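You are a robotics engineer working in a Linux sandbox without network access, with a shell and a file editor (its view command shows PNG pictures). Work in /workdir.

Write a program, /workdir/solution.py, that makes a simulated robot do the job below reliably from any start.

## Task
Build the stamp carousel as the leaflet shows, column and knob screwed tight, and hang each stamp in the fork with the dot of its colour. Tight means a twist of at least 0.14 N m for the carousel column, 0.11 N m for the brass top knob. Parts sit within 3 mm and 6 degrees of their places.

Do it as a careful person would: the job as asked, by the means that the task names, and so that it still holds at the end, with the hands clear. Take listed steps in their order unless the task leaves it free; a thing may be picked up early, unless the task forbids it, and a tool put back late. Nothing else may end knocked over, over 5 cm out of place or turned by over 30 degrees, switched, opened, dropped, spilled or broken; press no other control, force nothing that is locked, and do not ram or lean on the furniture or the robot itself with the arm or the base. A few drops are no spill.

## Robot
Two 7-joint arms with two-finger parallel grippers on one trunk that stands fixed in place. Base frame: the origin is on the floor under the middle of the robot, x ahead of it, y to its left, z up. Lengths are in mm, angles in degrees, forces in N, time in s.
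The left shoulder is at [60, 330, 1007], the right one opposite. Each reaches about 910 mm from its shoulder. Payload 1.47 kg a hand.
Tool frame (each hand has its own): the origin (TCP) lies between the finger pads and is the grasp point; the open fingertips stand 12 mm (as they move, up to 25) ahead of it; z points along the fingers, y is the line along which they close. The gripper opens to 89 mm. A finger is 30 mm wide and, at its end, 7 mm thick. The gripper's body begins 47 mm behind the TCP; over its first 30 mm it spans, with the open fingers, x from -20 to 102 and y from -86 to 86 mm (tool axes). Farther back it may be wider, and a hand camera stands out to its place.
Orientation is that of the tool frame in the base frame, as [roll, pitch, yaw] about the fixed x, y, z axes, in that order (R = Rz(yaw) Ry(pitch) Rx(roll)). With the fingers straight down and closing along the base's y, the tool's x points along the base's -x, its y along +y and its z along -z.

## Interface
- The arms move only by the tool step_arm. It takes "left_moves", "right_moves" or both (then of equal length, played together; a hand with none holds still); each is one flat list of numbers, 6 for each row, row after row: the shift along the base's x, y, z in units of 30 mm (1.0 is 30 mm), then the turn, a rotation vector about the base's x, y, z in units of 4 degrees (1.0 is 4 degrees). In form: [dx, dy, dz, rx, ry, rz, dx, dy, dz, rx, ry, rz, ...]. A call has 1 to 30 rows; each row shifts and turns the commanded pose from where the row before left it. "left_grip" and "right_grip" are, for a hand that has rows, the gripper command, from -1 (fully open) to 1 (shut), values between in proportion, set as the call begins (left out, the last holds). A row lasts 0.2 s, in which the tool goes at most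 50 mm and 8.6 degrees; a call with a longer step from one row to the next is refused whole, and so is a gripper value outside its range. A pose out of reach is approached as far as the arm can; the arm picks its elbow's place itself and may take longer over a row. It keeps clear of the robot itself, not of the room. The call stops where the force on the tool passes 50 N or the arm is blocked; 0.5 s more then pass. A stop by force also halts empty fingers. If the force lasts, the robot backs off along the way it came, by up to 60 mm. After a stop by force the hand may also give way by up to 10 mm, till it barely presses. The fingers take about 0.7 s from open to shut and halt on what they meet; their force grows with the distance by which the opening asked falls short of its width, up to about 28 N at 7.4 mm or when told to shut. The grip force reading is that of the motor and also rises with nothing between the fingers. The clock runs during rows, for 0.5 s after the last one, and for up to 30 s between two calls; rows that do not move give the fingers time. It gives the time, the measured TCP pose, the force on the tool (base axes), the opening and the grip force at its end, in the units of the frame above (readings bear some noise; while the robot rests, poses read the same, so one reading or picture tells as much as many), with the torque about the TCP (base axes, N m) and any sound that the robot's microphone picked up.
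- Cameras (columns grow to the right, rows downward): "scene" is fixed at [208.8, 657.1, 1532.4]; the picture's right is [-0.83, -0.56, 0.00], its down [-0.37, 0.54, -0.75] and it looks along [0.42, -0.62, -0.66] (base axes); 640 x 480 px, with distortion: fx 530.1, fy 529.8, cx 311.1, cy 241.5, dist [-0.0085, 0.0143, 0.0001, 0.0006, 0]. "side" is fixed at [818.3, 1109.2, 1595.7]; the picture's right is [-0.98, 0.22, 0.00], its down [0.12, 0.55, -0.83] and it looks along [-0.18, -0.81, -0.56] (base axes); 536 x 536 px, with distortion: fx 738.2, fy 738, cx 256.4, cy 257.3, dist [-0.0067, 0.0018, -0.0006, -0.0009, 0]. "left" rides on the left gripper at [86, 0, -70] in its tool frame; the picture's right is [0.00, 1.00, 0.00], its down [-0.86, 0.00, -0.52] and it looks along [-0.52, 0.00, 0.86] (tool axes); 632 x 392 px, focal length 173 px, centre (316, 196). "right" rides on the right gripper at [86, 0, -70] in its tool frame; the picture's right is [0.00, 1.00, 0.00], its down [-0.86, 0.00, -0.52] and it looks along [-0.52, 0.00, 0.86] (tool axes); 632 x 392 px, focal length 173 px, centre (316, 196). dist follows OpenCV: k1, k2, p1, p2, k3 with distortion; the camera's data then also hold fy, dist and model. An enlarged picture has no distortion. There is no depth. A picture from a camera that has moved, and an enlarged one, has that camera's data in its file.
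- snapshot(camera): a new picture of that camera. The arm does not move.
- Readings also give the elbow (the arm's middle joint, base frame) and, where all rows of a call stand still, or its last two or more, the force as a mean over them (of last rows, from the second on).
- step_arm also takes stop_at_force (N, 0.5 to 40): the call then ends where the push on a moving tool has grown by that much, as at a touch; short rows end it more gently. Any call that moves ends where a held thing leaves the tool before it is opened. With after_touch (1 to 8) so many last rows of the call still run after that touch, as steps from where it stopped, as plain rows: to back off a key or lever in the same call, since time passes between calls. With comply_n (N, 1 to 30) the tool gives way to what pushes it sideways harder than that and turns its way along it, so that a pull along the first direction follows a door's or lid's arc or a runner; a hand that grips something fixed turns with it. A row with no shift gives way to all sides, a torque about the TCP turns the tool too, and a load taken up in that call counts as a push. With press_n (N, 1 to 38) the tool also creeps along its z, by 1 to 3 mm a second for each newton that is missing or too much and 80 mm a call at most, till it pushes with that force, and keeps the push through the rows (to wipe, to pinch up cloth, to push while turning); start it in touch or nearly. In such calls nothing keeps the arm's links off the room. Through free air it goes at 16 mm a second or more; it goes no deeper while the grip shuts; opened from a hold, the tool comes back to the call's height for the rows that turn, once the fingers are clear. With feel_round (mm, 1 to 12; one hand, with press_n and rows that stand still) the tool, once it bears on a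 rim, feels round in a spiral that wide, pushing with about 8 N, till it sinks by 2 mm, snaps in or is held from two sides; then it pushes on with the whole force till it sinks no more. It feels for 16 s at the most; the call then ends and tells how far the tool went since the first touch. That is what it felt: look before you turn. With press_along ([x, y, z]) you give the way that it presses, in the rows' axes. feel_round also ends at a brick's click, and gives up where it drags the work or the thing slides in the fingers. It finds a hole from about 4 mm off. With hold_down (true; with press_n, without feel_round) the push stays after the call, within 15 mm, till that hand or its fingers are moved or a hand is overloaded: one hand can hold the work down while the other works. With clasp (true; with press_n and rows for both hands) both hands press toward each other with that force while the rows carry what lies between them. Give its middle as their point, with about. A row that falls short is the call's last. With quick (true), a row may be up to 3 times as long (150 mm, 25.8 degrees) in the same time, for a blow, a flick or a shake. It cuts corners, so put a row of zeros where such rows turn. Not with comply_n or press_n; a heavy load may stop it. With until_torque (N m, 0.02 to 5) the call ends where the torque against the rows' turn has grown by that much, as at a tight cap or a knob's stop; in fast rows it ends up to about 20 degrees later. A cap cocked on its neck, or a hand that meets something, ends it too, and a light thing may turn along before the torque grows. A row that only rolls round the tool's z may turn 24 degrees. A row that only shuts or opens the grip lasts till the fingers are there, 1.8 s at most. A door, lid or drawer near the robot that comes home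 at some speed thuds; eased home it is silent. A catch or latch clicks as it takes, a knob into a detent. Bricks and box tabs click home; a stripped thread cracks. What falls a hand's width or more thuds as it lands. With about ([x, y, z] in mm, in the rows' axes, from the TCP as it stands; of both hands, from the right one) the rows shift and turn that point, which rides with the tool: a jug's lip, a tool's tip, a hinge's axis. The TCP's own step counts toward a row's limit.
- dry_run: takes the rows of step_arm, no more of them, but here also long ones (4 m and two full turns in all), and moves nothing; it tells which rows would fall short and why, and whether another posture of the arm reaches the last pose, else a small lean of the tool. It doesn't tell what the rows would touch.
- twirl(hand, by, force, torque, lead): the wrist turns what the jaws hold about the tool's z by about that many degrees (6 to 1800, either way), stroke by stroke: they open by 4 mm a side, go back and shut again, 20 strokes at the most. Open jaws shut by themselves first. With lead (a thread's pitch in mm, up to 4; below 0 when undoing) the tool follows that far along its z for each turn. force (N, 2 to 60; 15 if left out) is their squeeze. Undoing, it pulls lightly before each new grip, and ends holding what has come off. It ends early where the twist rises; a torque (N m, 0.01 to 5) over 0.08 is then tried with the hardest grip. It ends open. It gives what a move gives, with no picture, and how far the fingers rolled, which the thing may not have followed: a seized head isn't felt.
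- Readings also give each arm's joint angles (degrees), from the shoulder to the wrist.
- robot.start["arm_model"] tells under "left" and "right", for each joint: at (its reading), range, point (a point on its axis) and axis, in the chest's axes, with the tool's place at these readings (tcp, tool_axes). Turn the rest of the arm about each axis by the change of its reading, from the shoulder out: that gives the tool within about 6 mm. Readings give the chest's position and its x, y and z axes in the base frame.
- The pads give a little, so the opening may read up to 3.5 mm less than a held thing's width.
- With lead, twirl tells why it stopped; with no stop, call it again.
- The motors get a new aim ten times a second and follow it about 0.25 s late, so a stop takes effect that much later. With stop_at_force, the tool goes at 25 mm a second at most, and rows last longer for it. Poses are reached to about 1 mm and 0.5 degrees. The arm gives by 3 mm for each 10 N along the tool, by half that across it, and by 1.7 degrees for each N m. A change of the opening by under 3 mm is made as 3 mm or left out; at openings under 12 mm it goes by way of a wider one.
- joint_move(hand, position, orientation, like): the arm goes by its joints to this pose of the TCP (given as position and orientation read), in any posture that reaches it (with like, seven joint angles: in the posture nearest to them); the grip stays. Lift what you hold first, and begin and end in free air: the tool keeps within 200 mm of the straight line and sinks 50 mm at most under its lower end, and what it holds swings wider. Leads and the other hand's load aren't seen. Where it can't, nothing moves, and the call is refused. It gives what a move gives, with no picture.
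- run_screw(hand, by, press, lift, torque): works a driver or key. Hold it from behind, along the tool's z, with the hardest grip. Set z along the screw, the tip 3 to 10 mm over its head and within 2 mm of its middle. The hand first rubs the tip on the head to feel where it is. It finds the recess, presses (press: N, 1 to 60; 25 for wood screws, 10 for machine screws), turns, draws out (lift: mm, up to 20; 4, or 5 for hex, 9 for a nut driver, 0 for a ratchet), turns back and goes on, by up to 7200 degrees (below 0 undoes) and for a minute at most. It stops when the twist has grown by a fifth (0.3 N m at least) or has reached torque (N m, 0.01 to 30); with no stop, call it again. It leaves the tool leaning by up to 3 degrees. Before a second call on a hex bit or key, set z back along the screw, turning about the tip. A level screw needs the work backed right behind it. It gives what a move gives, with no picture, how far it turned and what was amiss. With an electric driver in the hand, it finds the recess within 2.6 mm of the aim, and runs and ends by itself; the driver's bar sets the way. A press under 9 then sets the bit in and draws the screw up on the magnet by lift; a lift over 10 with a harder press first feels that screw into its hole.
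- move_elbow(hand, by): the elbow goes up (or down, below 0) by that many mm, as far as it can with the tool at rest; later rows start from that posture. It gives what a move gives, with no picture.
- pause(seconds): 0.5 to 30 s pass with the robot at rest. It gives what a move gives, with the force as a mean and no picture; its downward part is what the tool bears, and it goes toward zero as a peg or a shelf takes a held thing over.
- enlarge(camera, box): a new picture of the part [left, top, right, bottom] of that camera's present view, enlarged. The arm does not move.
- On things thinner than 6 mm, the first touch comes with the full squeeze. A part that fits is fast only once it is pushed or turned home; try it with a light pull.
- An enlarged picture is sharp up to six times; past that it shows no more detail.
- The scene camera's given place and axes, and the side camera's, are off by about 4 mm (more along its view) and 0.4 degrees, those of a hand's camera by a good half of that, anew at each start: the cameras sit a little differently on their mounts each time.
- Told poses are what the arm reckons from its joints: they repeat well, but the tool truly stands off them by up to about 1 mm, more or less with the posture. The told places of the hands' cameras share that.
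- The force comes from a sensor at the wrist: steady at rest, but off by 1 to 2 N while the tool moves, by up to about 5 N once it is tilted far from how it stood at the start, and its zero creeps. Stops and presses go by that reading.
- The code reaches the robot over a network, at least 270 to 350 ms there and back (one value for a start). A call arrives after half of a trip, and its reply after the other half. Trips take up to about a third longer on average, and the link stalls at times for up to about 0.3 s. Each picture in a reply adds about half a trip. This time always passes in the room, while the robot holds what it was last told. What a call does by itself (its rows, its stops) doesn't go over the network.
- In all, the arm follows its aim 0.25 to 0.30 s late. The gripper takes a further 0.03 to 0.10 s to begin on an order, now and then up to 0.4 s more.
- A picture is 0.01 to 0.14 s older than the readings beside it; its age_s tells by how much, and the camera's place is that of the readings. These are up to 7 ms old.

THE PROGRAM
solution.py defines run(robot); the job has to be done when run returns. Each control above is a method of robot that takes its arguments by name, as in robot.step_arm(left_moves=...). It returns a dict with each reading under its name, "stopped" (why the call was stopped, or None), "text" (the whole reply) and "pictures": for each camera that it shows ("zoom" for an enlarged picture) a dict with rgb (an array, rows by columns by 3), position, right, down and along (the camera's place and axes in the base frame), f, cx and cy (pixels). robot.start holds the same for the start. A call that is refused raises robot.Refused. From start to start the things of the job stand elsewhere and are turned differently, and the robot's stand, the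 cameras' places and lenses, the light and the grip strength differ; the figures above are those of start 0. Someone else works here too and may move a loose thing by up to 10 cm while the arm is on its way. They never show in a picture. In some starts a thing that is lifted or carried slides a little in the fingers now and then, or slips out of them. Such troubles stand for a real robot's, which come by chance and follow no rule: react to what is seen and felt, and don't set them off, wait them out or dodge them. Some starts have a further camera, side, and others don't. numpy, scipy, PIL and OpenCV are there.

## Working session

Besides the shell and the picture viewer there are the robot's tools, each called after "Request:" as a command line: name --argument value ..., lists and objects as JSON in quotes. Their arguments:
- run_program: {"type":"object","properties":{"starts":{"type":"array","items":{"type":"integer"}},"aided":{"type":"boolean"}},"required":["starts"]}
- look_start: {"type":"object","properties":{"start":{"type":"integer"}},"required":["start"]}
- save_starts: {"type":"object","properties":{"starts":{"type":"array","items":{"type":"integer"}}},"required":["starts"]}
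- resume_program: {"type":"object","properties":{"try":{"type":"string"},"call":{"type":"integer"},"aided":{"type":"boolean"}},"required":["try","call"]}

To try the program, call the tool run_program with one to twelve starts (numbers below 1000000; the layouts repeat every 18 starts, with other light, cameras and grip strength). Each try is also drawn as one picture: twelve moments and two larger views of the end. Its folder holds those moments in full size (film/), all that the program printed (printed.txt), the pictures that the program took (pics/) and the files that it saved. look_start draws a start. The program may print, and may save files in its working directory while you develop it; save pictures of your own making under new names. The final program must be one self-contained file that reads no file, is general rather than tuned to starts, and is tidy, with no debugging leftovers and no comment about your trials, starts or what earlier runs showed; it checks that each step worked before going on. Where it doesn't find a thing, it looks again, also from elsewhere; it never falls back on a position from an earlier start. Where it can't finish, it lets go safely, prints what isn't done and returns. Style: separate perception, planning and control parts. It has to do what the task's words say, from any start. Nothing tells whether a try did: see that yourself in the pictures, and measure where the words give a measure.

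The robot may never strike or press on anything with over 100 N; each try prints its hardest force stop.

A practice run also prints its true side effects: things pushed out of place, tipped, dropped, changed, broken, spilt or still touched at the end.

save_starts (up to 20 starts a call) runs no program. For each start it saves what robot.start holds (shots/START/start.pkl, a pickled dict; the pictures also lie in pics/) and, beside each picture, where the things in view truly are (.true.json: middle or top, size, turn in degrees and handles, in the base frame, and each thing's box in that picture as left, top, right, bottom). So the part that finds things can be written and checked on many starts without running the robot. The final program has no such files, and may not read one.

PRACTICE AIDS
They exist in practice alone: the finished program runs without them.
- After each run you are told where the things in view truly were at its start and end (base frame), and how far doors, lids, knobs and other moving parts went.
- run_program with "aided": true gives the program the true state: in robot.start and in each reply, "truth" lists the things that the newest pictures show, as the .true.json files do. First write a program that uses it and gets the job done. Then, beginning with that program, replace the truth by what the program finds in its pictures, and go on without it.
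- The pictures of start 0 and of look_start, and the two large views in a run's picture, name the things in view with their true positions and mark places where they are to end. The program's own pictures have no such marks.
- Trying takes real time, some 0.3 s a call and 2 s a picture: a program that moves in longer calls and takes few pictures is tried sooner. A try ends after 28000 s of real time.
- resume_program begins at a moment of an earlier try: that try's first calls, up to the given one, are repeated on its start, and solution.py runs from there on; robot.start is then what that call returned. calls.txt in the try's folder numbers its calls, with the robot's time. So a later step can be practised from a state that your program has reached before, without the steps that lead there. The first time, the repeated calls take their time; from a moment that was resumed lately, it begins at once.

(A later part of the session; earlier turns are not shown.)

```bash
cd /workdir && ls -la . src tools dev && wc -l src/* && cat tools/build.sh tools/ed.py
```

```text
.:
total 148
drwxr-xr-x 13 agent agent  4096 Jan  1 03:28 .
drwxr-xr-x 22 root  root   4096 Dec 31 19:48 ..
drwxr-xr-x  2 agent agent  4096 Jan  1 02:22 __pycache__
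drwxr-xr-x  2 agent agent  4096 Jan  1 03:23 dev
drwxr-xr-x  2 agent agent  4096 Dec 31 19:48 pics
drwxr-xr-x 51 agent agent  4096 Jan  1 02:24 runs
drwxr-xr-x 20 agent agent  4096 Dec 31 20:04 shots
-rw-r--r--  1 agent agent 92904 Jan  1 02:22 solution.py
drwxr-xr-x  2 agent agent  4096 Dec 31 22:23 src
drwxr-xr-x  2 agent agent  4096 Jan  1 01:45 src_v1
drwxr-xr-x  2 agent agent  4096 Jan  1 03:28 src_v2
drwxr-xr-x  3 agent agent  4096 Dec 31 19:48 start0
drwxr-xr-x  2 agent agent  4096 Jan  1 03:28 tools
drwxr-xr-x  2 agent agent  4096 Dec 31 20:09 view

dev:
total 156
drwxr-xr-x  2 agent agent 4096 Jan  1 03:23 .
drwxr-xr-x 13 agent agent 4096 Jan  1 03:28 ..
-rw-r--r--  1 agent agent 3744 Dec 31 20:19 base0.py
-rw-r--r--  1 agent agent 1810 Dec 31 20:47 c1.py
-rw-r--r--  1 agent agent 1862 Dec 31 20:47 cal.pkl
-rw-r--r--  1 agent agent 4321 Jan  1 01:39 cal12.pkl
-rw-r--r--  1 agent agent 2126 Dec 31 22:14 col1.py
-rw-r--r--  1 agent agent 2663 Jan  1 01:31 d1.py
-rw-r--r--  1 agent agent 1070 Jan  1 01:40 d2.py
-rw-r--r--  1 agent agent 1688 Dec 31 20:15 e1.py
-rw-r--r--  1 agent agent 1161 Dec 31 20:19 e2.py
-rw-r--r--  1 agent agent 1685 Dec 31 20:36 e3.py
-rw-r--r--  1 agent agent 1189 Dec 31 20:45 e4.py
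-rw-r--r--  1 agent agent 3834 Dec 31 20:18 eng0.py
-rw-r--r--  1 agent agent 7380 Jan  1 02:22 hooks.py
-rw-r--r--  1 agent agent 2446 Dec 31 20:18 m1.py
-rw-r--r--  1 agent agent 1910 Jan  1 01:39 off.py
-rw-r--r--  1 agent agent  908 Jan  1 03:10 pokes.py
-rw-r--r--  1 agent agent 3325 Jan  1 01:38 ref.pkl
-rw-r--r--  1 agent agent 1444 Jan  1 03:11 rp.py
-rw-r--r--  1 agent agent 1483 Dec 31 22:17 t1.py
-rw-r--r--  1 agent agent  855 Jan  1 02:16 t10.py
-rw-r--r--  1 agent agent 1007 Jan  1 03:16 t11.py
-rw-r--r--  1 agent agent  472 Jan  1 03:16 t12.py
-rw-r--r--  1 agent agent 1691 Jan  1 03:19 t13.py
-rw-r--r--  1 agent agent  845 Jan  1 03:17 t14.py
-rw-r--r--  1 agent agent  720 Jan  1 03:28 t15.py
-rw-r--r--  1 agent agent 1945 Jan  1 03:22 t16.py
-rw-r--r--  1 agent agent 1284 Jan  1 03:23 t17.py
-rw-r--r--  1 agent agent 1186 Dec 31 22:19 t2.py
-rw-r--r--  1 agent agent  486 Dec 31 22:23 t3.py
-rw-r--r--  1 agent agent 3131 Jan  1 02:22 t4.py
-rw-r--r--  1 agent agent  836 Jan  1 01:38 t5.py
-rw-r--r--  1 agent agent 1532 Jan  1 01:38 t6.py
-rw-r--r--  1 agent agent  640 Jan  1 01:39 t7.py
-rw-r--r--  1 agent agent  432 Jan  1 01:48 t8.py
-rw-r--r--  1 agent agent 1223 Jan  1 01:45 t9.py

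src:
total 104
drwxr-xr-x  2 agent agent  4096 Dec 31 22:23 .
drwxr-xr-x 13 agent agent  4096 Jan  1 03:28 ..
-rw-r--r--  1 agent agent 13255 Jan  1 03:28 p1_models.py
-rw-r--r--  1 agent agent 26415 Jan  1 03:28 p2_perception.py
-rw-r--r--  1 agent agent 19393 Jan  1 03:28 p3_planning.py
-rw-r--r--  1 agent agent  7356 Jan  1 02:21 p4_control.py
-rw-r--r--  1 agent agent 23236 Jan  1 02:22 p5_job.py

tools:
total 28
drwxr-xr-x  2 agent agent 4096 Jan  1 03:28 .
drwxr-xr-x 13 agent agent 4096 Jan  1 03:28 ..
-rwxr-xr-x  1 agent agent  281 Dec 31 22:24 build.sh
-rw-r--r--  1 agent agent  409 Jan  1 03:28 ed.py
-rw-r--r--  1 agent agent  527 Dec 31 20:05 lay.py
-rwxr-xr-x  1 agent agent  322 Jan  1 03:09 lg.sh
-rw-r--r--  1 agent agent  793 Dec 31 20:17 v.py
  311 src/p1_models.py
  475 src/p2_perception.py
  384 src/p3_planning.py
  156 src/p4_control.py
  490 src/p5_job.py
 1816 total
#!/bin/bash
# build.sh final | dev [STOP] [RESUME tuple]
cd /workdir
cat src/p*.py > solution.py
if [ "$1" = dev ]; then printf '\n_STOP=%s\n_RESUME=%s\n' "${2:-None}" "${3:-None}" >> solution.py; cat dev/hooks.py >> solution.py; fi
python3 -m py_compile solution.py && echo built
def edit(f,pairs):
    s=open(f).read()
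    for a,b in pairs:
        assert s.count(a)==1,(f,s.count(a),a[:70])
        s=s.replace(a,b)
    open(f,'w').write(s)
def between(f,a,b,new):
    s=open(f).read(); i=s.index(a); j=s.index(b,i) if b else len(s)
    open(f,'w').write(s[:i]+new+s[j:])
P1,P2,P3,P4,P5=['/workdir/src/'+n+'.py' for n in('p1_models','p2_perception','p3_planning','p4_control','p5_job')]
```

```bash
cd /workdir && cat src/p1*
```

```text
"""Builds the stamp carousel: column on foot, wheel on column, knob on top, six stamps in their forks.

Lengths are in mm and angles in degrees. The file has five parts: models, perception, planning,
control and the job. A hand's pose is q = (x, y, z, azimuth, tilt): the tool's x points toward the
azimuth, the fingers lean that way by the tilt, and the line along which they close stays level.
"""
import itertools
from functools import lru_cache, partial

import cv2
import numpy as np
from scipy.optimize import least_squares, linear_sum_assignment
from scipy.spatial.transform import Rotation

# ======================================================================================
# Models: frames, solids, the parts and the hand
# ======================================================================================

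TABLE = 800.0
WORK_AREA = (330.0, 940.0, -620.0, 620.0)
SHOULDERS = {"left": np.array([60.0, 330.0, 1007.0]), "right": np.array([60.0, -330.0, 1007.0])}
COLOURS = ("red", "yellow", "green", "blue", "purple", "black")

COLUMN_SEAT, WHEEL_SEAT, KNOB_SEAT = 24.0, 130.0, 152.0    # heights over the foot's underside
PLATE = 3.0                                                # thickness of the wheel
DOT_RING, FORK_RING = 32.0, 56.6                           # radii on the wheel
STAMP_HANG = 54.0                                          # height of a stamp's head underside
LEAFLET_LEAN = 30.0
FINGERTIP = 25.5                                           # ahead of the TCP, fingers near shut
UP = np.array([0.0, 0.0, 1.0])


class Trouble(Exception):
    """A step did not work out; it may be tried again."""


def wrap(angle):
    return (np.asarray(angle) + 180.0) % 360.0 - 180.0


def unit(vectors):
    return vectors / (np.linalg.norm(vectors, axis=-1, keepdims=True) + 1e-9)


def dot(a, b):
    return (a * b).sum(-1, keepdims=True)


def heading(angle):
    return np.array([np.cos(np.radians(angle)), np.sin(np.radians(angle)), 0.0])


def frame(place=(0, 0, 0), yaw=0.0, pitch=0.0, roll=0.0):
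    result = np.eye(4)
    result[:3, :3] = Rotation.from_euler("xyz", [roll, pitch, yaw], degrees=True).as_matrix()
    result[:3, 3] = place
    return result


def nudge(step):
    """The frame for a shift (three numbers) and a rotation vector (three more)."""
    result = np.eye(4)
    result[:3, :3] = Rotation.from_rotvec(step[3:6], degrees=True).as_matrix()
    result[:3, 3] = step[:3]
    return result


def inverse(pose):
    return np.linalg.inv(pose)


def carry(pose, points):
    """Points moved by a frame, or by each of a stack of frames."""
    shift = pose[..., None, :3, 3] if pose.ndim > 2 else pose[:3, 3]
    return np.asarray(points, float) @ np.swapaxes(pose[..., :3, :3], -1, -2) + shift


def yaw_of(pose):
    return float(np.degrees(np.arctan2(-pose[0, 1], pose[1, 1])))


def lean_of(pose):
    return float(np.degrees(np.arccos(np.clip(pose[2, 2], -1, 1))))


def tool_frame(q):
    q = np.asarray(q, float)
    ca, sa = np.cos(np.radians(q[..., 3])), np.sin(np.radians(q[..., 3]))
    ct, st = np.cos(np.radians(q[..., 4])), np.sin(np.radians(q[..., 4]))
    zero = np.zeros_like(ca)
    rows = [[ct * ca, sa, st * ca, q[..., 0]], [ct * sa, -ca, st * sa, q[..., 1]],
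            [st, zero, -ct, q[..., 2]], [zero, zero, zero, zero + 1]]
    return np.stack([np.stack(row, -1) for row in rows], -2)


def tool_pose(tool):
    azimuth = np.degrees(np.arctan2(tool[0, 1], -tool[1, 1]))
    return np.r_[tool[:3, 3], azimuth, np.degrees(np.arctan2(tool[2, 0], -tool[2, 2]))]


def shifted(q, shift):
    return np.asarray(q, float) + np.r_[shift, 0.0, 0.0]


def raised(q, height):
    return shifted(q, (0.0, 0.0, height))


class Solid:
    """A convex piece: its corners give the outline, a box or cylinder round it the distance."""

    def __init__(self, corners, is_round):
        self.corners, self.is_round = np.asarray(corners, float), is_round
        low, high = self.corners.min(0), self.corners.max(0)
        self.middle, self.half = (low + high) / 2, (high - low) / 2

    def distance(self, points):
        gap = np.abs(points - self.middle)
        if self.is_round:
            gap = np.stack([np.hypot(gap[..., 0], gap[..., 1]), gap[..., 2]], -1) - self.half[1:]
        else:
            gap = gap - self.half
        return np.linalg.norm(np.maximum(gap, 0), axis=-1) + np.minimum(gap.max(-1), 0)

    def skin(self, step):
        """Points spread over the surface, about a step apart."""
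        axes = [np.linspace(-h, h, int(np.ceil(2 * h / step)) + 1) for h in self.half]
        points = np.stack(np.meshgrid(*axes), -1).reshape(-1, 3)
        points = points[(np.abs(points) > self.half - 1e-6).any(1)]
        if self.is_round:
            radius = np.maximum(np.hypot(points[:, 0], points[:, 1]), 1e-6)
            points[:, :2] *= np.minimum(1, self.half[0] / radius)[:, None]
        return points + self.middle


def turned(*profile, at=(0, 0, 0)):
    """A solid of revolution through these (radius, height) points."""
    count = 4 * int(4 * np.sqrt(max(r for r, _ in profile)))
    angles = np.linspace(0, 2 * np.pi, count, endpoint=False)
    rings = [np.c_[r * np.cos(angles), r * np.sin(angles), np.full(count, z)] for r, z in profile]
    return Solid(np.concatenate(rings) + at, True)


def block(xs, ys, zs):
    return Solid(list(itertools.product(xs, ys, zs)), False)


class Part:
    """A thing of the job: its shape, how it is gripped, and where it is believed to be."""

    def __init__(self, name, paint, solids, grip_height=0.0, lowest_tip=0.0, width=0.0, yaws=(0,)):
        self.name, self.paint, self.solids = name, paint, solids
        self.grip_height, self.lowest_tip, self.width = grip_height, lowest_tip, width
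        self.corners = np.concatenate([solid.corners for solid in solids])
        self.skin = np.concatenate([solid.skin(11.0) for solid in solids])
        self.height, self.radius = self.corners[:, 2].max(), np.hypot(*self.corners[:, :2].T).max()
        self.yaws = yaws            # the turns about its axis at which it looks different
        self.marks = solids         # what is measured for an exact pose
        self.faces = []             # flat tops whose rims show within the outline
        self.cores = [solids[0].middle, grip_height * UP]       # points at which its paint shows
        self.bulk = solids          # what the hand keeps clear of
        self.slices = solids        # what hides other things
        self.falls = []             # the ways it can lie on the table
        self.balance = grip_height  # where along its axis it is taken when it lies
        self.least_clarity = 0.5    # at which it counts as seen
        self.pose = None
        self.mounted = False
        self.is_lost = False        # the pose is only where to look first
        self.label = 0.0            # stamps: evidence that the label is on the -y face of the pose

    @property
    def place(self):
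        return self.pose[:3, 3]

    @property
    def is_fallen(self):
        return lean_of(self.pose) > 30

    def lying(self, tilt, turn=0.0):
        """The part turned about its axis, tipped over toward x, and laid on the level z = 0."""
        pose = frame(pitch=tilt) @ frame(-self.balance * UP, turn)
        return frame(-carry(pose, self.corners)[:, 2].min() * UP) @ pose

    def mismatch(self, pose):
        """How far the part is from this pose, at whichever end that is more."""
        ends = [(0, 0, 0), (0, 0, self.height), (40 * (len(self.yaws) > 1), 0, 0)]
        return np.linalg.norm(carry(pose, ends) - carry(self.pose, ends), axis=1).max()


def make_stamp(colour):
    solids = [block((-19.8, 19.8), (-10.3, 10.3), (3, 17)), turned((8.3, 17), (8.3, 20), (4.75, 32)),
              turned((4.75, 32), (4.75, 54)), turned((10.9, 54), (12, 65.7), (7.7, 74))]
    stamp = Part(colour + " stamp", colour, solids, 65.7, 56.5, 24.0, range(0, 180, 15))
    stamp.faces, stamp.least_clarity = [turned((7.7, 74))], 0.4
    stamp.falls = [stamp.lying(88.4, 90), stamp.lying(99.1)]
    return stamp


def make_wheel():
    wheel = Part("wheel", "any", [turned((75, 0), (75, PLATE)), turned((13, PLATE), (13, 21))],
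                 13.0, 5.0, 26.0, range(0, 60, 6))
    wheel.marks = [turned((6.05, PLATE), at=DOT_RING * heading(60 * k)) for k in range(6)]
    wheel.faces = [turned((13, 21)), turned((5.25, 21))]
    return wheel


def make_foot():
    solids = [turned((63.65, 0), (63.65, 9), (61.7, 11), (13, 19)), turned((13, 19), (13, 24)),
              turned((4, 24), (4, 38))]
    foot = Part("foot", "black", solids, 22.0, 19.0, 26.0)
    foot.marks, foot.cores = solids[:1], [(45, 0, 3), (-45, 0, 3)]
    return foot


def make_column():
    solids = [turned((11, 0), (11, 106)), turned((5, 106), (5, 128)), turned((3, 128), (3, 139))]
    column = Part("column", "steel", solids, 93.0, 80.0, 22.0)
    column.faces, column.least_clarity, column.balance = [turned((11, 106))], 0.55, 66.0
    column.falls = [column.lying(90)]
    return column


def make_knob():
    solids = [turned((8, 0), (8, 15)), turned((14, 15), (14, 25), (12.3, 26.6))]
    knob = Part("knob", "brass", solids, 20.0, 5.0, 28.0)
    knob.falls = [knob.lying(90), knob.lying(68.2), knob.lying(180)]
    return knob


def make_leaflet():
    """Its frame stands at the middle of the lower edge, with z up the leaning sheet."""
    sheet = block((0, 5), np.linspace(-210, 210, 9), np.linspace(0, 300, 9))
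    leaflet = Part("leaflet", "grey", [sheet])
    leaflet.cores = [(0, 0, 6)]
    leaflet.bulk = [block((-4, 150), (-214, 214), (-4, 304))]
    leaflet.slices = [block((0, 5), np.linspace(-210, 210, 9), (z, z + 15)) for z in range(0, 300, 15)]
    return leaflet


CAMERA_MOUNT = np.array([[0, -0.8559, -0.5172, 86], [1, 0, 0, 0], [0, -0.5172, 0.8559, -70], [0, 0, 0, 1]])
PICTURE = (632, 392)
FOCAL = 173.3


@lru_cache(maxsize=None)
def finger_solids(opening):
    """Fingers, linkage and palm in the tool frame, at an opening in whole mm."""
    tip = np.interp(opening, (22, 40, 60, 89), (FINGERTIP, 24.5, 21.5, 13))
    solids = [block((-20, 20), (-52, 52), (-80, -47))]
    for side in (-1, 1):
        inner = side * opening / 2
        solids += [block((-14, 14), (inner, inner + side * 7), (tip - 16, tip)),
                   block((-15, 15), (inner, inner + side * 13), (tip - 40, tip - 16)),
                   block((-16, 16), (inner, inner + side * 22), (tip - 58, tip - 40)),
                   block((-16, 16), (inner, inner + side * 42), (-80, tip - 58))]
    return solids


@lru_cache(maxsize=None)
def hand_skin(opening):
    """Points on the whole hand in the tool frame: fingers, body, camera with its stalk, wrist."""
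    bulk = [block((-29, 29), (-52, 52), (-110, -80)), block((-38, 38), (-52, 52), (-150, -110)),
            block((66, 106), (-24, 24), (-92, -47)), block((38, 80), (-10, 10), (-135, -85)),
            block((-64, -38), (-22, 22), (-155, -100)), turned((50, -290), (50, -150))]
    return np.concatenate([solid.skin(12.0) for solid in finger_solids(opening)]
                          + [solid.skin(20.0) for solid in bulk])


class Scene:
    """All that is believed about the things on the table."""

    def __init__(self):
        self.leaflet, self.foot, self.column = make_leaflet(), make_foot(), make_column()
        self.wheel, self.knob = make_wheel(), make_knob()
        self.stamps = [make_stamp(colour) for colour in COLOURS]
        self.parts = [self.leaflet, self.foot, self.wheel, *self.stamps, self.knob, self.column]
        self.forks = {}         # colour: direction of its fork in the wheel's frame
        self.dot_misfits = np.zeros((6, len(COLOURS)))      # of each dot with each colour, summed
        self.table_span = None  # the corners of a rectangle that is known to be table
        self.is_surveyed = False

    def floor(self):
        """The height below which the hand may not go: over everything, while nothing is known."""
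        return TABLE - 3 if self.is_surveyed else TABLE + self.column.height

    def wall(self):
        return 700.0 if self.leaflet.pose is None else self.leaflet.place[0] + 180

    def is_open(self, spots):
        """For each spot on the table: whether it is not under or behind the leaflet."""
        if self.leaflet.pose is None:
            return np.ones(len(spots), bool)
        local = carry(inverse(frame(self.leaflet.place, yaw_of(self.leaflet.pose))), spots)
        return (local[:, 0] < 0) | (np.abs(local[:, 1]) > 210)

    def tallest_loose(self, load):
        loose = [part for part in self.parts[1:] if not part.mounted and not (load and part is load[0])]
        return TABLE + max(part.height for part in loose)

    def placed(self, without=()):
        return [part for part in self.parts if part.pose is not None and part not in without]

    def seat(self, part):
        """Where a part belongs on the carousel."""
        if part in self.stamps:
            fork = self.forks[part.paint]
            spot = FORK_RING * heading(fork) + (0, 0, PLATE - STAMP_HANG)
            return self.wheel.pose @ frame(spot, fork + 90)
        height = {self.column: COLUMN_SEAT, self.wheel: WHEEL_SEAT, self.knob: KNOB_SEAT}[part]
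        return frame(self.foot.place + (0, 0, height))
```

```bash
cd /workdir && cat src/p2*
```

```text
# ======================================================================================
# Perception: the parts' outlines are matched with the hand cameras' pictures
# ======================================================================================

# Log(red / green), log(blue / green) and log brightness, each as a difference from the table's.
PAINTS = {"red": (1.59, 0.03, -1.0), "yellow": (0.2, -1.96, -0.6), "green": (-1.03, -0.84, -1.0),
          "blue": (-0.42, 1.18, -0.8), "purple": (0.52, 1.16, -0.65), "black": (-0.05, 0.1, -1.2),
          "brass": (0.32, -1.02, -0.7)}


def ramp(value, zero, one):
    return np.clip((value - zero) / (one - zero), 0, 1)


def sample(image, pixels):
    """The image's values at these (column, row) positions."""
    flat = pixels.reshape(-1, 2).astype(np.float32)
    count = len(flat)
    grid = np.concatenate([flat, np.zeros((1024 - count % 1024, 2), np.float32)]).reshape(-1, 1024, 2)
    values = cv2.remap(image, grid, None, cv2.INTER_LINEAR, borderMode=cv2.BORDER_REPLICATE)
    return values.reshape(-1, *image.shape[2:])[:count].reshape(pixels.shape[:-1] + image.shape[2:])


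class Camera:
    """What is learnt about a hand camera: its error on the mount, and the table's colour in it."""

    def __init__(self):
        self.error = np.eye(4)
        self.table_tint = np.zeros(3, np.float32)


class View:
    """The geometry of what a hand camera sees from one pose."""

    def __init__(self, camera, tool, opening, load=None):
        self.camera, self.tool, self.opening, self.load = camera, tool, int(round(opening)), load
        self.size, self.focal, self.centre = PICTURE, FOCAL, np.array(PICTURE) / 2

    @property
    def eye(self):
        return self.tool @ CAMERA_MOUNT @ self.camera.error

    def project(self, points):
        local = carry(inverse(self.eye), points)
        return local[..., :2] / np.maximum(local[..., 2:], 1.0) * self.focal + self.centre - 0.5

    def scale(self, points):
        """Pixels for each mm at these points."""
        return self.focal / np.maximum(carry(inverse(self.eye), points)[..., 2], 20.0)

    def cover(self, scene, subject):
        """For each pixel, the height below which the subject may be hidden by something else."""
        shapes = [(np.inf, carry(self.tool, solid.corners)) for solid in finger_solids(self.opening)]
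        if self.load and self.load[0] is not subject:
            part, grasp = self.load
            shapes += [(np.inf, carry(self.tool @ grasp, solid.corners)) for solid in part.solids]
        for part in scene.placed(without=[subject]):
            corners = [carry(part.pose, solid.corners) for solid in part.slices]
            shapes += [(points[:, 2].max(), points) for points in corners]
        heights = np.zeros(self.size[::-1], np.float32)
        for top, points in sorted(shapes, key=lambda shape: shape[0]):
            points = points[carry(inverse(self.eye), points)[:, 2] > 10]
            if len(points) > 2:
                hull = cv2.convexHull(self.project(points).round().astype(np.int32))
                cv2.fillConvexPoly(heights, hull, float(min(top, 5000.0)))
        rim = 2 * int(1 + self.focal / FOCAL) + 1
        heights = cv2.dilate(heights, np.ones((rim, rim), np.uint8))
        heights[:3], heights[-3:], heights[:, :3], heights[:, -3:] = (5000.0,) * 4
        return heights

    def shows(self, cover, points):
        return sample(cover, self.project(points)) < points[..., 2] + 2.0


class Picture(View):
    """A view with its image."""

    def __init__(self, camera, data, opening, load=None):
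        left, _, right = np.linalg.svd(np.array([data["right"], data["down"], data["along"]], float).T)
        eye = np.eye(4)
        eye[:3, :3], eye[:3, 3] = left @ right, data["position"]
        super().__init__(camera, eye @ inverse(CAMERA_MOUNT), opening, load)
        self.size, self.focal = data["rgb"].shape[1::-1], data["f"]
        self.centre = np.array([data["cx"], data["cy"]], float)
        self.image = cv2.GaussianBlur(data["rgb"].astype(np.float32), (0, 0), 0.9)
        logs = np.log(self.image + 6)
        self.tints = np.dstack([logs[..., 0] - logs[..., 1], logs[..., 2] - logs[..., 1], logs.mean(2)])
        self.likenesses, self.fields = {}, {}

    def edges(self, blur):
        """For each pixel: the doubled direction across its edge, from 0 long (grain) to 1 (a clear edge)."""
        if blur not in self.fields:
            logs = cv2.GaussianBlur(np.log(self.image + 6), (0, 0), 0.7 * blur - 0.6)
            dx, dy = blur * cv2.Sobel(logs, -1, 1, 0), blur * cv2.Sobel(logs, -1, 0, 1)
            xx, yy, xy = [cv2.GaussianBlur((a * b).sum(2), (0, 0), blur) for a, b in ((dx, dx), (dy, dy), (dx, dy))]
            field = np.dstack([xx - yy, 2 * xy])
            size = np.linalg.norm(field, axis=2) + 1e-9
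            grain = np.sqrt(np.median(xx + yy)) + 0.005
            self.fields[blur] = (field * (ramp(np.sqrt(size) / grain, 0.7, 3.0) / size)[..., None]).astype(np.float32)
        return self.fields[blur]

    def likeness(self, paint):
        """How well each pixel agrees with a paint, from 0 to 1."""
        if paint not in self.likenesses:
            red, blue, light = np.moveaxis(self.tints - self.camera.table_tint, 2, 0)
            chroma = np.hypot(red, blue)
            if paint == "black":
                like = ramp(light, -0.45, -0.85) * ramp(chroma, 0.5, 0.3)
            elif paint == "grey":
                like = ramp(blue, 0.03, 0.08) * ramp(chroma, 0.4, 0.25) * ramp(light, -0.9, -0.6)
            elif paint == "steel":
                like = ramp(chroma, 0.35, 0.2) * ramp(light, -1.3, -0.9)
            elif paint == "any":
                like = np.ones_like(red)
            else:
                tint = PAINTS[paint]
                off = np.abs(wrap(np.degrees(np.arctan2(blue, red) - np.arctan2(tint[1], tint[0]))))
                spread = 6 if paint in ("yellow", "brass") else 12
                like = ramp(off, 2 * spread, spread) * ramp(chroma / np.hypot(*tint[:2]), 0.2, 0.45)
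            self.likenesses[paint] = like.astype(np.float32)
        return self.likenesses[paint]


def learn_table_tint(pictures):
    """The table fills most of the middle of the work area, so the median there is its colour."""
    grid = np.stack(np.meshgrid(np.arange(520, 700, 6), np.arange(-300, 400, 6), TABLE), -1).reshape(-1, 3)
    tints = []
    for picture in pictures:
        pixels = picture.project(grid)
        tints.append(sample(picture.tints, pixels[((pixels > 0) & (pixels < picture.size)).all(1)]))
    pictures[0].camera.table_tint = np.median(np.concatenate(tints), 0)


def outline(view, solids, pose, spacing):
    """Points of the part along its outline (own frame), and the outward normals in the picture."""
    eye = inverse(view.eye) @ pose
    corners = [solid.corners[carry(eye, solid.corners)[:, 2] > 20] for solid in solids]
    rings = []
    for points in corners:
        if len(points) > 2:
            pixels = view.project(carry(pose, points))
            order = cv2.convexHull(pixels.astype(np.float32), returnPoints=False).ravel()
            along = np.roll(pixels[order], -1, 0) - pixels[order]
            length = np.linalg.norm(along, axis=1) + 1e-9
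            rings.append((points[order], pixels[order], np.c_[along[:, 1], -along[:, 0]] / length[:, None], length))
    found, normals = [np.zeros((0, 3))], [np.zeros((0, 2))]
    for points, _, normal, length in rings:
        length = length / view.scale(carry(pose, points)).mean()
        walked = np.r_[0, np.cumsum(length)]
        stops = np.arange(spacing / 2, min(walked[-1], 4000), spacing)
        side = np.searchsorted(walked, stops) - 1
        share = ((stops - walked[side]) / length[side])[:, None]
        rim = points[side] * (1 - share) + np.roll(points, -1, 0)[side] * share
        pixels, free = view.project(carry(pose, rim)), np.ones(len(rim), bool)
        for other, their_pixels, their_normal, _ in rings:
            if other is not points and len(rim):
                free &= (pixels @ their_normal.T - (their_pixels * their_normal).sum(1)).max(1) > 1
        found.append(rim[free])
        normals.append(normal[side][free])
    return np.concatenate(found), np.concatenate(normals)


class Look:
    """Some pictures, prepared for finding and measuring one part in them."""

    def __init__(self, scene, part, pictures):
        self.scene, self.part, self.pictures = scene, part, pictures
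        self.covers = [picture.cover(scene, part) for picture in pictures]

    def __iter__(self):
        return zip(self.pictures, self.covers)

    def share(self, total, seen, traced):
        """The mean merit of the points seen, less where only a sliver of those traced is in sight."""
        return total / (np.maximum(seen, traced / max(len(self.pictures), 2)) + 10)

    def match(self, pose, shifts, slack):
        """For the pose moved by each shift: the share of its outline near an edge of its paint."""
        part, paint = self.part, self.part.paint
        total, count, traced = np.zeros(len(shifts)), np.zeros(len(shifts)), 0
        for picture, cover in self:
            rim, normals = outline(picture, part.solids, pose, 3.0 + part.radius / 12)
            if not len(rim):
                continue
            points = carry(pose, rim) + shifts[:, None]
            pixels = picture.project(points)
            step = np.maximum(slack * picture.scale(carry(pose, rim)), 1.5)[:, None] * normals
            inner, outer = sample(picture.image, pixels - step), sample(picture.image, pixels + step)
            contrast = np.linalg.norm(inner - outer, axis=-1) / np.exp(picture.camera.table_tint[2])
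            like = picture.likeness(paint)
            edge = ramp(contrast, 0.04, 0.2) * sample(like, pixels - step)
            if paint != "steel":
                edge *= 1 - 0.8 * sample(like, pixels + step)
            seen = sample(cover, pixels) < points[..., 2] + 2.0
            total, count, traced = total + (edge * seen).sum(1), count + seen.sum(1), traced + len(rim)
        return self.share(total, count, traced)

    def traces(self, picture, pose):
        """The lines by which the part is measured: points (own frame), normals, and the paint within."""
        part = self.part
        is_hung = part.mounted and part in self.scene.stamps
        groups = [(part.solids[-1:] if is_hung else part.marks, part.paint)]
        if carry(inverse(pose), picture.eye[:3, 3])[2] > part.height:
            groups += [([face], part.paint if part in self.scene.stamps else "any") for face in part.faces]
        return [(*outline(picture, solids, pose, 1.5 + part.radius / 60), paint) for solids, paint in groups]

    def clarity(self, pose, shifts=np.zeros((1, 3))):
        """For the pose moved by each shift: the share of its lines that lie right on sharp edges."""
        total, count, traced = np.zeros(len(shifts)), np.zeros(len(shifts)), 0
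        for picture, cover in self:
            blur = int(np.clip(picture.scale(carry(pose, (0, 0, self.part.height / 2))) / 2.2 + 0.5, 1, 3))
            for rim, normals, paint in self.traces(picture, pose):
                if len(rim):
                    points = carry(pose, rim) + shifts[:, None]
                    pixels = picture.project(points)
                    doubled = np.c_[normals[:, 0] ** 2 - normals[:, 1] ** 2, 2 * normals[:, 0] * normals[:, 1]]
                    edge = ramp((sample(picture.edges(blur), pixels) * doubled).sum(-1), 0.3, 0.9)
                    edge *= 0.2 + 0.8 * sample(picture.likeness(paint), pixels - 2.5 * blur * normals)
                    seen = sample(cover, pixels) < points[..., 2] + 2.0
                    total, count, traced = total + (edge * seen).sum(1), count + seen.sum(1), traced + len(rim)
        return self.share(total, count, traced)

    def painted(self, points, paints):
        """For each paint and point: in what share of the pictures that show the point it has that paint."""
        total, count = np.zeros((len(paints), *points.shape[:-1])), np.zeros(points.shape[:-1])
        for picture, cover in self:
            pixels = picture.project(points)
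            seen = sample(cover, pixels) < points[..., 2] + 2.0
            total += [seen * sample(picture.likeness(paint), pixels) for paint in paints]
            count += seen
        return total / np.maximum(count, 1)

    def colouring(self, pose, shifts):
        """For the pose moved by each shift: how much of the part's paint, or the wheel's dots, is there."""
        if self.part is self.scene.wheel:
            ring = [DOT_RING * heading(angle) + PLATE * UP for angle in range(0, 360, 12)]
            return self.painted(carry(pose, ring) + shifts[:, None], COLOURS[:-1]).max(2).mean(0)
        return self.painted(carry(pose, self.part.cores) + shifts[:, None], [self.part.paint])[0].max(1)

    def search(self, stances, area, step):
        """Likely (score, pose) pairs, the best first, for the part in these stances anywhere in the area."""
        found, cell = [], 90.0
        offsets = np.arange(-cell / 2, cell / 2, step)
        shifts = np.stack(np.meshgrid(offsets, offsets, 0.0), -1).reshape(-1, 3)
        for x in np.arange(area[0], area[1], cell) + cell / 2:
            for y in np.arange(area[2], area[3], cell) + cell / 2:
                within = shifts[(shifts[:, 0] + x <= area[1]) & (shifts[:, 1] + y <= area[3])]
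                within = within[self.scene.is_open(within + (x, y, TABLE))]
                for stance in stances if len(within) else ():
                    pose = frame((x, y, 0)) @ stance
                    scores = self.colouring(pose, within)
                    likely, scores = within[scores > 0.4], scores[scores > 0.4]
                    if len(likely):
                        if self.part is not self.scene.wheel:
                            scores = self.match(pose, likely, max(2.0, 0.75 * step))
                        found.append((scores.max(), frame(likely[scores.argmax()]) @ pose))
        return sorted(found, key=lambda option: -option[0])

    def best_turn(self, pose, yaws, shifts, rate=None):
        """The best (score, pose) among these turns about the upright and these shifts."""
        middle, options = carry(pose, self.part.height / 2 * UP), []
        for yaw in yaws:
            turn = frame(middle, yaw) @ frame(-middle) @ pose
            scores = (rate or self.clarity)(turn, shifts)
            options.append((scores.max(), frame(shifts[scores.argmax()]) @ turn))
        return max(options, key=lambda option: option[0])

    def fit(self, pose, doubt, basis=None, reach=2.0):
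        """Pull the lines onto the edges. Doubt: how far each of the six motions of the basis may go."""
        basis = frame(pose[:3, 3]) if basis is None else basis
        free, motion = np.flatnonzero(doubt), np.zeros(6)

        def moved(by):
            return basis @ nudge(by) @ inverse(basis) @ pose

        def across(picture, rim, normals, by):
            return (picture.project(carry(moved(by), rim)) * normals).sum(1)

        for span in np.geomspace(reach, 0.8, 6):
            slopes, misses, weights = [np.zeros((0, len(free)))], [[]], [[]]
            for picture, cover in self:
                for rim, normals, paint in self.traces(picture, moved(motion)):
                    seen = picture.shows(cover, carry(moved(motion), rim))
                    if seen.sum() < 5:
                        continue
                    rim, normals = rim[seen], normals[seen]
                    points = carry(moved(motion), rim)
                    scale = picture.scale(points)
                    miss, weight = nearest_edges(picture, paint, picture.project(points), normals, span * scale)
                    now = across(picture, rim, normals, motion)
                    slope = [across(picture, rim, normals, motion + 0.01 * np.eye(6)[k]) - now for k in free]
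                    slopes.append(np.array(slope).T / 0.01 / scale[:, None])
                    misses.append(miss / scale)
                    weights.append(weight)
            slope, miss, weight = np.concatenate(slopes), np.concatenate(misses), np.concatenate(weights)
            change, prior = np.zeros(len(free)), 1 / np.array(doubt, float)[free] ** 2
            for _ in range(6):
                trust = weight / (1 + ((miss - slope @ change) / (span / 4)) ** 2) / 0.5 ** 2
                change = np.linalg.solve(slope.T @ (slope * trust[:, None]) + np.diag(prior),
                                         slope.T @ (trust * miss) - prior * motion[free])
            motion[free] += change
        return moved(motion)


def nearest_edges(picture, paint, pixels, normals, spans):
    """Along each normal: how many pixels off the likeliest edge lies, and a weight for it."""
    spans = np.maximum(spans, 2.0)
    ticks = np.linspace(-1.5, 1.5, 37)
    line = pixels[:, None] + (spans[:, None] * ticks)[..., None] * normals[:, None]
    aside = 1.5 * np.c_[-normals[:, 1], normals[:, 0]][:, None]
    profile = sum(sample(picture.image, line + k * aside) for k in (-1, 0, 1)) / 3
    jump = np.linalg.norm(profile[:, 6:] - profile[:, :-6], axis=2) / np.exp(picture.camera.table_tint[2])
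    like = sample(picture.likeness(paint), line - 1.5 * normals[:, None])[:, :-6]
    ticks = ticks[3:-3]
    peaks = (jump[:, 1:-1] >= jump[:, :-2]) & (jump[:, 1:-1] >= jump[:, 2:])
    merit = (np.sqrt(jump) * (0.15 + like) * np.exp(-ticks ** 2))[:, 1:-1] * peaks
    best, rows = merit.argmax(1) + 1, np.arange(len(pixels))
    before, peak, after = jump[rows, best - 1], jump[rows, best], jump[rows, best + 1]
    between = np.clip(0.5 * (before - after) / np.minimum(before - 2 * peak + after, -1e-9), -1, 1)
    weight = ramp(peak, 0.01, 0.1) * (0.15 + 0.85 * like[rows, best]) * peaks.any(1)
    return (ticks[best] + between * (ticks[1] - ticks[0])) * spans, weight


def around(place, radius):
    return place[0] - radius, place[0] + radius, place[1] - radius, place[1] + radius


def grid(radius, step):
    ticks = np.arange(-radius, radius + step / 2, step)
    return np.stack(np.meshgrid(ticks, ticks, 0.0), -1).reshape(-1, 3)


def find_leaflet(scene, pictures):
    look = Look(scene, scene.leaflet, pictures)
    stances = [frame((0, 0, TABLE + 4), yaw, LEAFLET_LEAN) for yaw in (-6, -3, 0, 3, 6)]
    found = look.search(stances, (600, 950, -400, 400), 10.0)
    if not found or found[0][0] < 0.3:
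        return None
    _, pose = look.best_turn(found[0][1], np.arange(-3, 3.1, 0.75), grid(12.5, 2.5), partial(look.match, slack=3.0))
    return look.fit(pose, (5, 5, 0, 0, 0, 2), reach=4.0)


def find_foot_roughly(scene, pictures):
    """The foot's pose in pictures of cameras that are not calibrated yet."""
    found = Look(scene, scene.foot, pictures).search([frame(TABLE * UP)], WORK_AREA, 6.0)
    return found[0][1] if found and found[0][0] > 0.3 else None


def calibrate_camera(scene, pictures):
    """Fit the camera's error and the foot's place to views of the foot. Returns whether they agree."""
    camera, looks = pictures[0].camera, [Look(scene, scene.foot, [picture]) for picture in pictures]
    guess = np.r_[np.zeros(6), scene.foot.place[:2]]

    def misses(guess, spots, depth_weight):
        eyes = [picture.tool @ CAMERA_MOUNT @ nudge(guess[:6]) for picture in pictures]
        miss = np.array([carry(inverse(eye), (*guess[6:], TABLE)) for eye in eyes]) - spots
        return miss - (1 - depth_weight) * unit(spots) * dot(miss, unit(spots))

    def strain(guess, *measured):
        return np.r_[misses(guess, *measured).ravel() / 0.2, guess[:6] / (3, 3, 4, 0.3, 0.3, 0.3)]

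    # How far off the foot is shows in its size, but only once its rim is followed all round.
    for radius, depth_weight in ((12, 0.0), (4, 0.0), (0, 0.3), (0, 0.3)):
        poses = [look.best_turn(frame((*guess[6:], TABLE)), (0,), grid(radius, 1.0))[1] for look in looks]
        poses = [look.fit(pose, (3, 3, 10 * depth_weight, 0, 0, 0)) for look, pose in zip(looks, poses)]
        clarity = min(look.clarity(pose)[0] for look, pose in zip(looks, poses))
        spots = np.array([carry(inverse(picture.eye), pose[:3, 3]) for picture, pose in zip(pictures, poses)])
        guess = least_squares(strain, guess, args=(spots, depth_weight), loss="soft_l1", f_scale=3).x
        camera.error = nudge(guess[:6])
    if clarity < 0.4 or np.linalg.norm(misses(guess, spots, depth_weight), axis=1).max() > 3:
        camera.error = np.eye(4)
        return False
    scene.foot.pose = frame((*guess[6:], TABLE))
    return True


def find_resting(scene, part, pictures, area, stance):
    """The (score, pose) of a part that rests on the table in this stance, turned any way."""
    look = Look(scene, part, pictures)
    if 30 < lean_of(stance) < 150:
        rough_yaws, fine_yaws = range(0, 360, 15), range(-12, 13, 3)
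    else:
        rough_yaws, fine_yaws = range(0, 180, 45) if part in scene.stamps else (0,), part.yaws
    step = 3.0 if part.radius < 50 and len(rough_yaws) < 10 else 4.5
    found = look.search([frame(TABLE * UP, yaw) @ stance for yaw in rough_yaws], area, step)
    if not found:
        return 0.0, None
    count, shifts = (12, grid(24 if len(fine_yaws) == 1 else 10, 1.0)) if part is scene.column else (2, grid(6, 1.0))
    options = [look.best_turn(pose, fine_yaws, shifts) for _, pose in found[:count]]
    pose = look.fit(max(options, key=lambda option: option[0])[1], (3, 3, 0, 0, 0, 8 * (len(fine_yaws) > 1)))
    return look.clarity(pose)[0], pose


def find_near(scene, part, pictures, pose, radius, yaws=(0,)):
    """The (score, pose) of a part that may have shifted or turned a little on its level."""
    look = Look(scene, part, pictures)
    pose = look.fit(look.best_turn(pose, yaws, grid(radius, 1.0))[1], (3, 3, 0, 0, 0, 3 * (len(yaws) > 1)))
    return look.clarity(pose)[0], pose


def height_over_seat(scene, part, pictures):
    """The (score, height) of a part on the carousel's axis, seen from two sides."""
    heights = np.arange(-2, 12, 0.5)
    look, seat = Look(scene, part, pictures), scene.seat(part)
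    scores = [look.clarity(seat, grid(2.5, 0.5) + height * UP).max() for height in heights]
    return max(scores), heights[np.argmax(scores)]


def has_gone(scene, part, picture):
    """Whether the part's place is in plain view and shows nothing of it."""
    look = Look(scene, part, [picture])
    if picture.shows(look.covers[0], carry(part.pose, part.skin)).mean() < 0.8 or picture.scale(part.place) < 0.6:
        return False
    has_paint = part is not scene.column and look.colouring(part.pose, grid(3, 3)).max() > 0.3
    return not has_paint and look.clarity(part.pose, grid(4, 1)).max() < 0.3


def find_in_fingers(scene, picture):
    """The (score, grasp) of the held part. It mostly has only spun or sunk; more takes clear evidence."""
    part, grasp = picture.load
    look, before = Look(scene, part, [picture]), picture.tool @ grasp
    grip = carry(before, part.grip_height * UP)
    upright, pivot = frame(grip, yaw_of(picture.tool)), picture.tool @ frame(carry(grasp, part.grip_height * UP))
    can_spin = len(part.yaws) > 1 and lean_of(before) < 30

    def rate(pose, shifts):
        change = np.linalg.norm(carry(pose, part.corners[::5]) + shifts[:, None] - carry(before, part.corners[::5]), axis=2)
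        return look.clarity(pose, shifts) - 0.05 * ramp(change.max(1), 1.5, 4) - 0.003 * change.max(1)

    def shifts_of(xs, ys, zs):
        return np.stack(np.meshgrid(xs, ys, zs), -1).reshape(-1, 3) @ upright[:3, :3].T

    spins = range(-18, 19, 2) if can_spin else (0,)
    score, pose = look.best_turn(before, spins, shifts_of(0, (-0.5, 0, 0.5), np.arange(-22, 2, 0.5)), rate)
    swings = [pivot @ frame(pitch=swing) @ inverse(pivot) @ pose for swing in np.arange(-20, 21, 2)]
    shifts = shifts_of(np.arange(-6, 7), (-1, 0, 1), np.arange(-8, 9))
    swung_score, swung = max((look.best_turn(each, (0,), shifts, rate) for each in swings), key=lambda option: option[0])
    if swung_score > max(1.4 * score, 0.4):
        pose = look.fit(swung, (0.7, 0.3, 0.7, 0.3, 1.0, 3.0 * can_spin), pivot)
        return look.clarity(pose)[0], inverse(picture.tool) @ pose
    pose = look.fit(pose, (0, 0.5, 1.0, 0.5, 0.5, 2.0 * can_spin), upright)
    sunk, spun = (carry(pose, part.grip_height * UP) - grip) * UP, yaw_of(pose @ inverse(before)) * can_spin
    return look.clarity(pose)[0], inverse(picture.tool) @ frame(grip + sunk, spun) @ frame(-grip) @ before


def label_evidence(scene, stamp, pictures, pose):
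    """Above zero if the label is on the -y face of a stamp at this pose, below zero if on the other."""
    evidence = 0.0
    for picture, cover in Look(scene, stamp, pictures):
        for side in (-1, 1):
            face = carry(pose, [(x, 10.3 * side, z) for x in np.linspace(-14, 14, 9) for z in (7, 10, 13)])
            sight = picture.eye[:3, 3] - face.mean(0)
            facing = side * pose[:3, 1] @ sight / np.linalg.norm(sight)
            seen = picture.shows(cover, face)
            painted = sample(picture.likeness(stamp.paint), picture.project(face))
            evidence += side * ramp(facing, 0.25, 0.5) * np.mean(seen * (2 * painted - 1.2))
    return float(evidence)


def read_dots(scene, pictures, pose):
    """The wheel's pose, turned by sixths so that its dots agree with those seen before; notes their colours."""
    misfits, paints = np.zeros((6, len(COLOURS))), np.array([PAINTS[colour] for colour in COLOURS])
    for picture, cover in Look(scene, scene.wheel, pictures):
        for k in range(6):
            spot = carry(pose, DOT_RING * heading(60 * k) + grid(2, 2) + (0, 0, PLATE))
            if picture.shows(cover, spot).all():
                tint = np.median(sample(picture.tints, picture.project(spot)), 0) - picture.camera.table_tint
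                misfit = np.linalg.norm((tint - paints) * (1, 1, 0.4), axis=1)
                misfits[k] += np.minimum(misfit, 1.5) * min(picture.scale(spot[0]), 2.0)
    sums = [scene.dot_misfits + np.roll(misfits, -k, 0) for k in range(6)]
    sixths = int(np.argmin([total[linear_sum_assignment(total)].sum() + 0.01 * k for k, total in enumerate(sums)]))
    scene.dot_misfits = sums[sixths]
    scene.forks = {COLOURS[colour]: 60.0 * k for k, colour in zip(*linear_sum_assignment(sums[sixths]))}
    return pose @ frame(yaw=60 * sixths)
```

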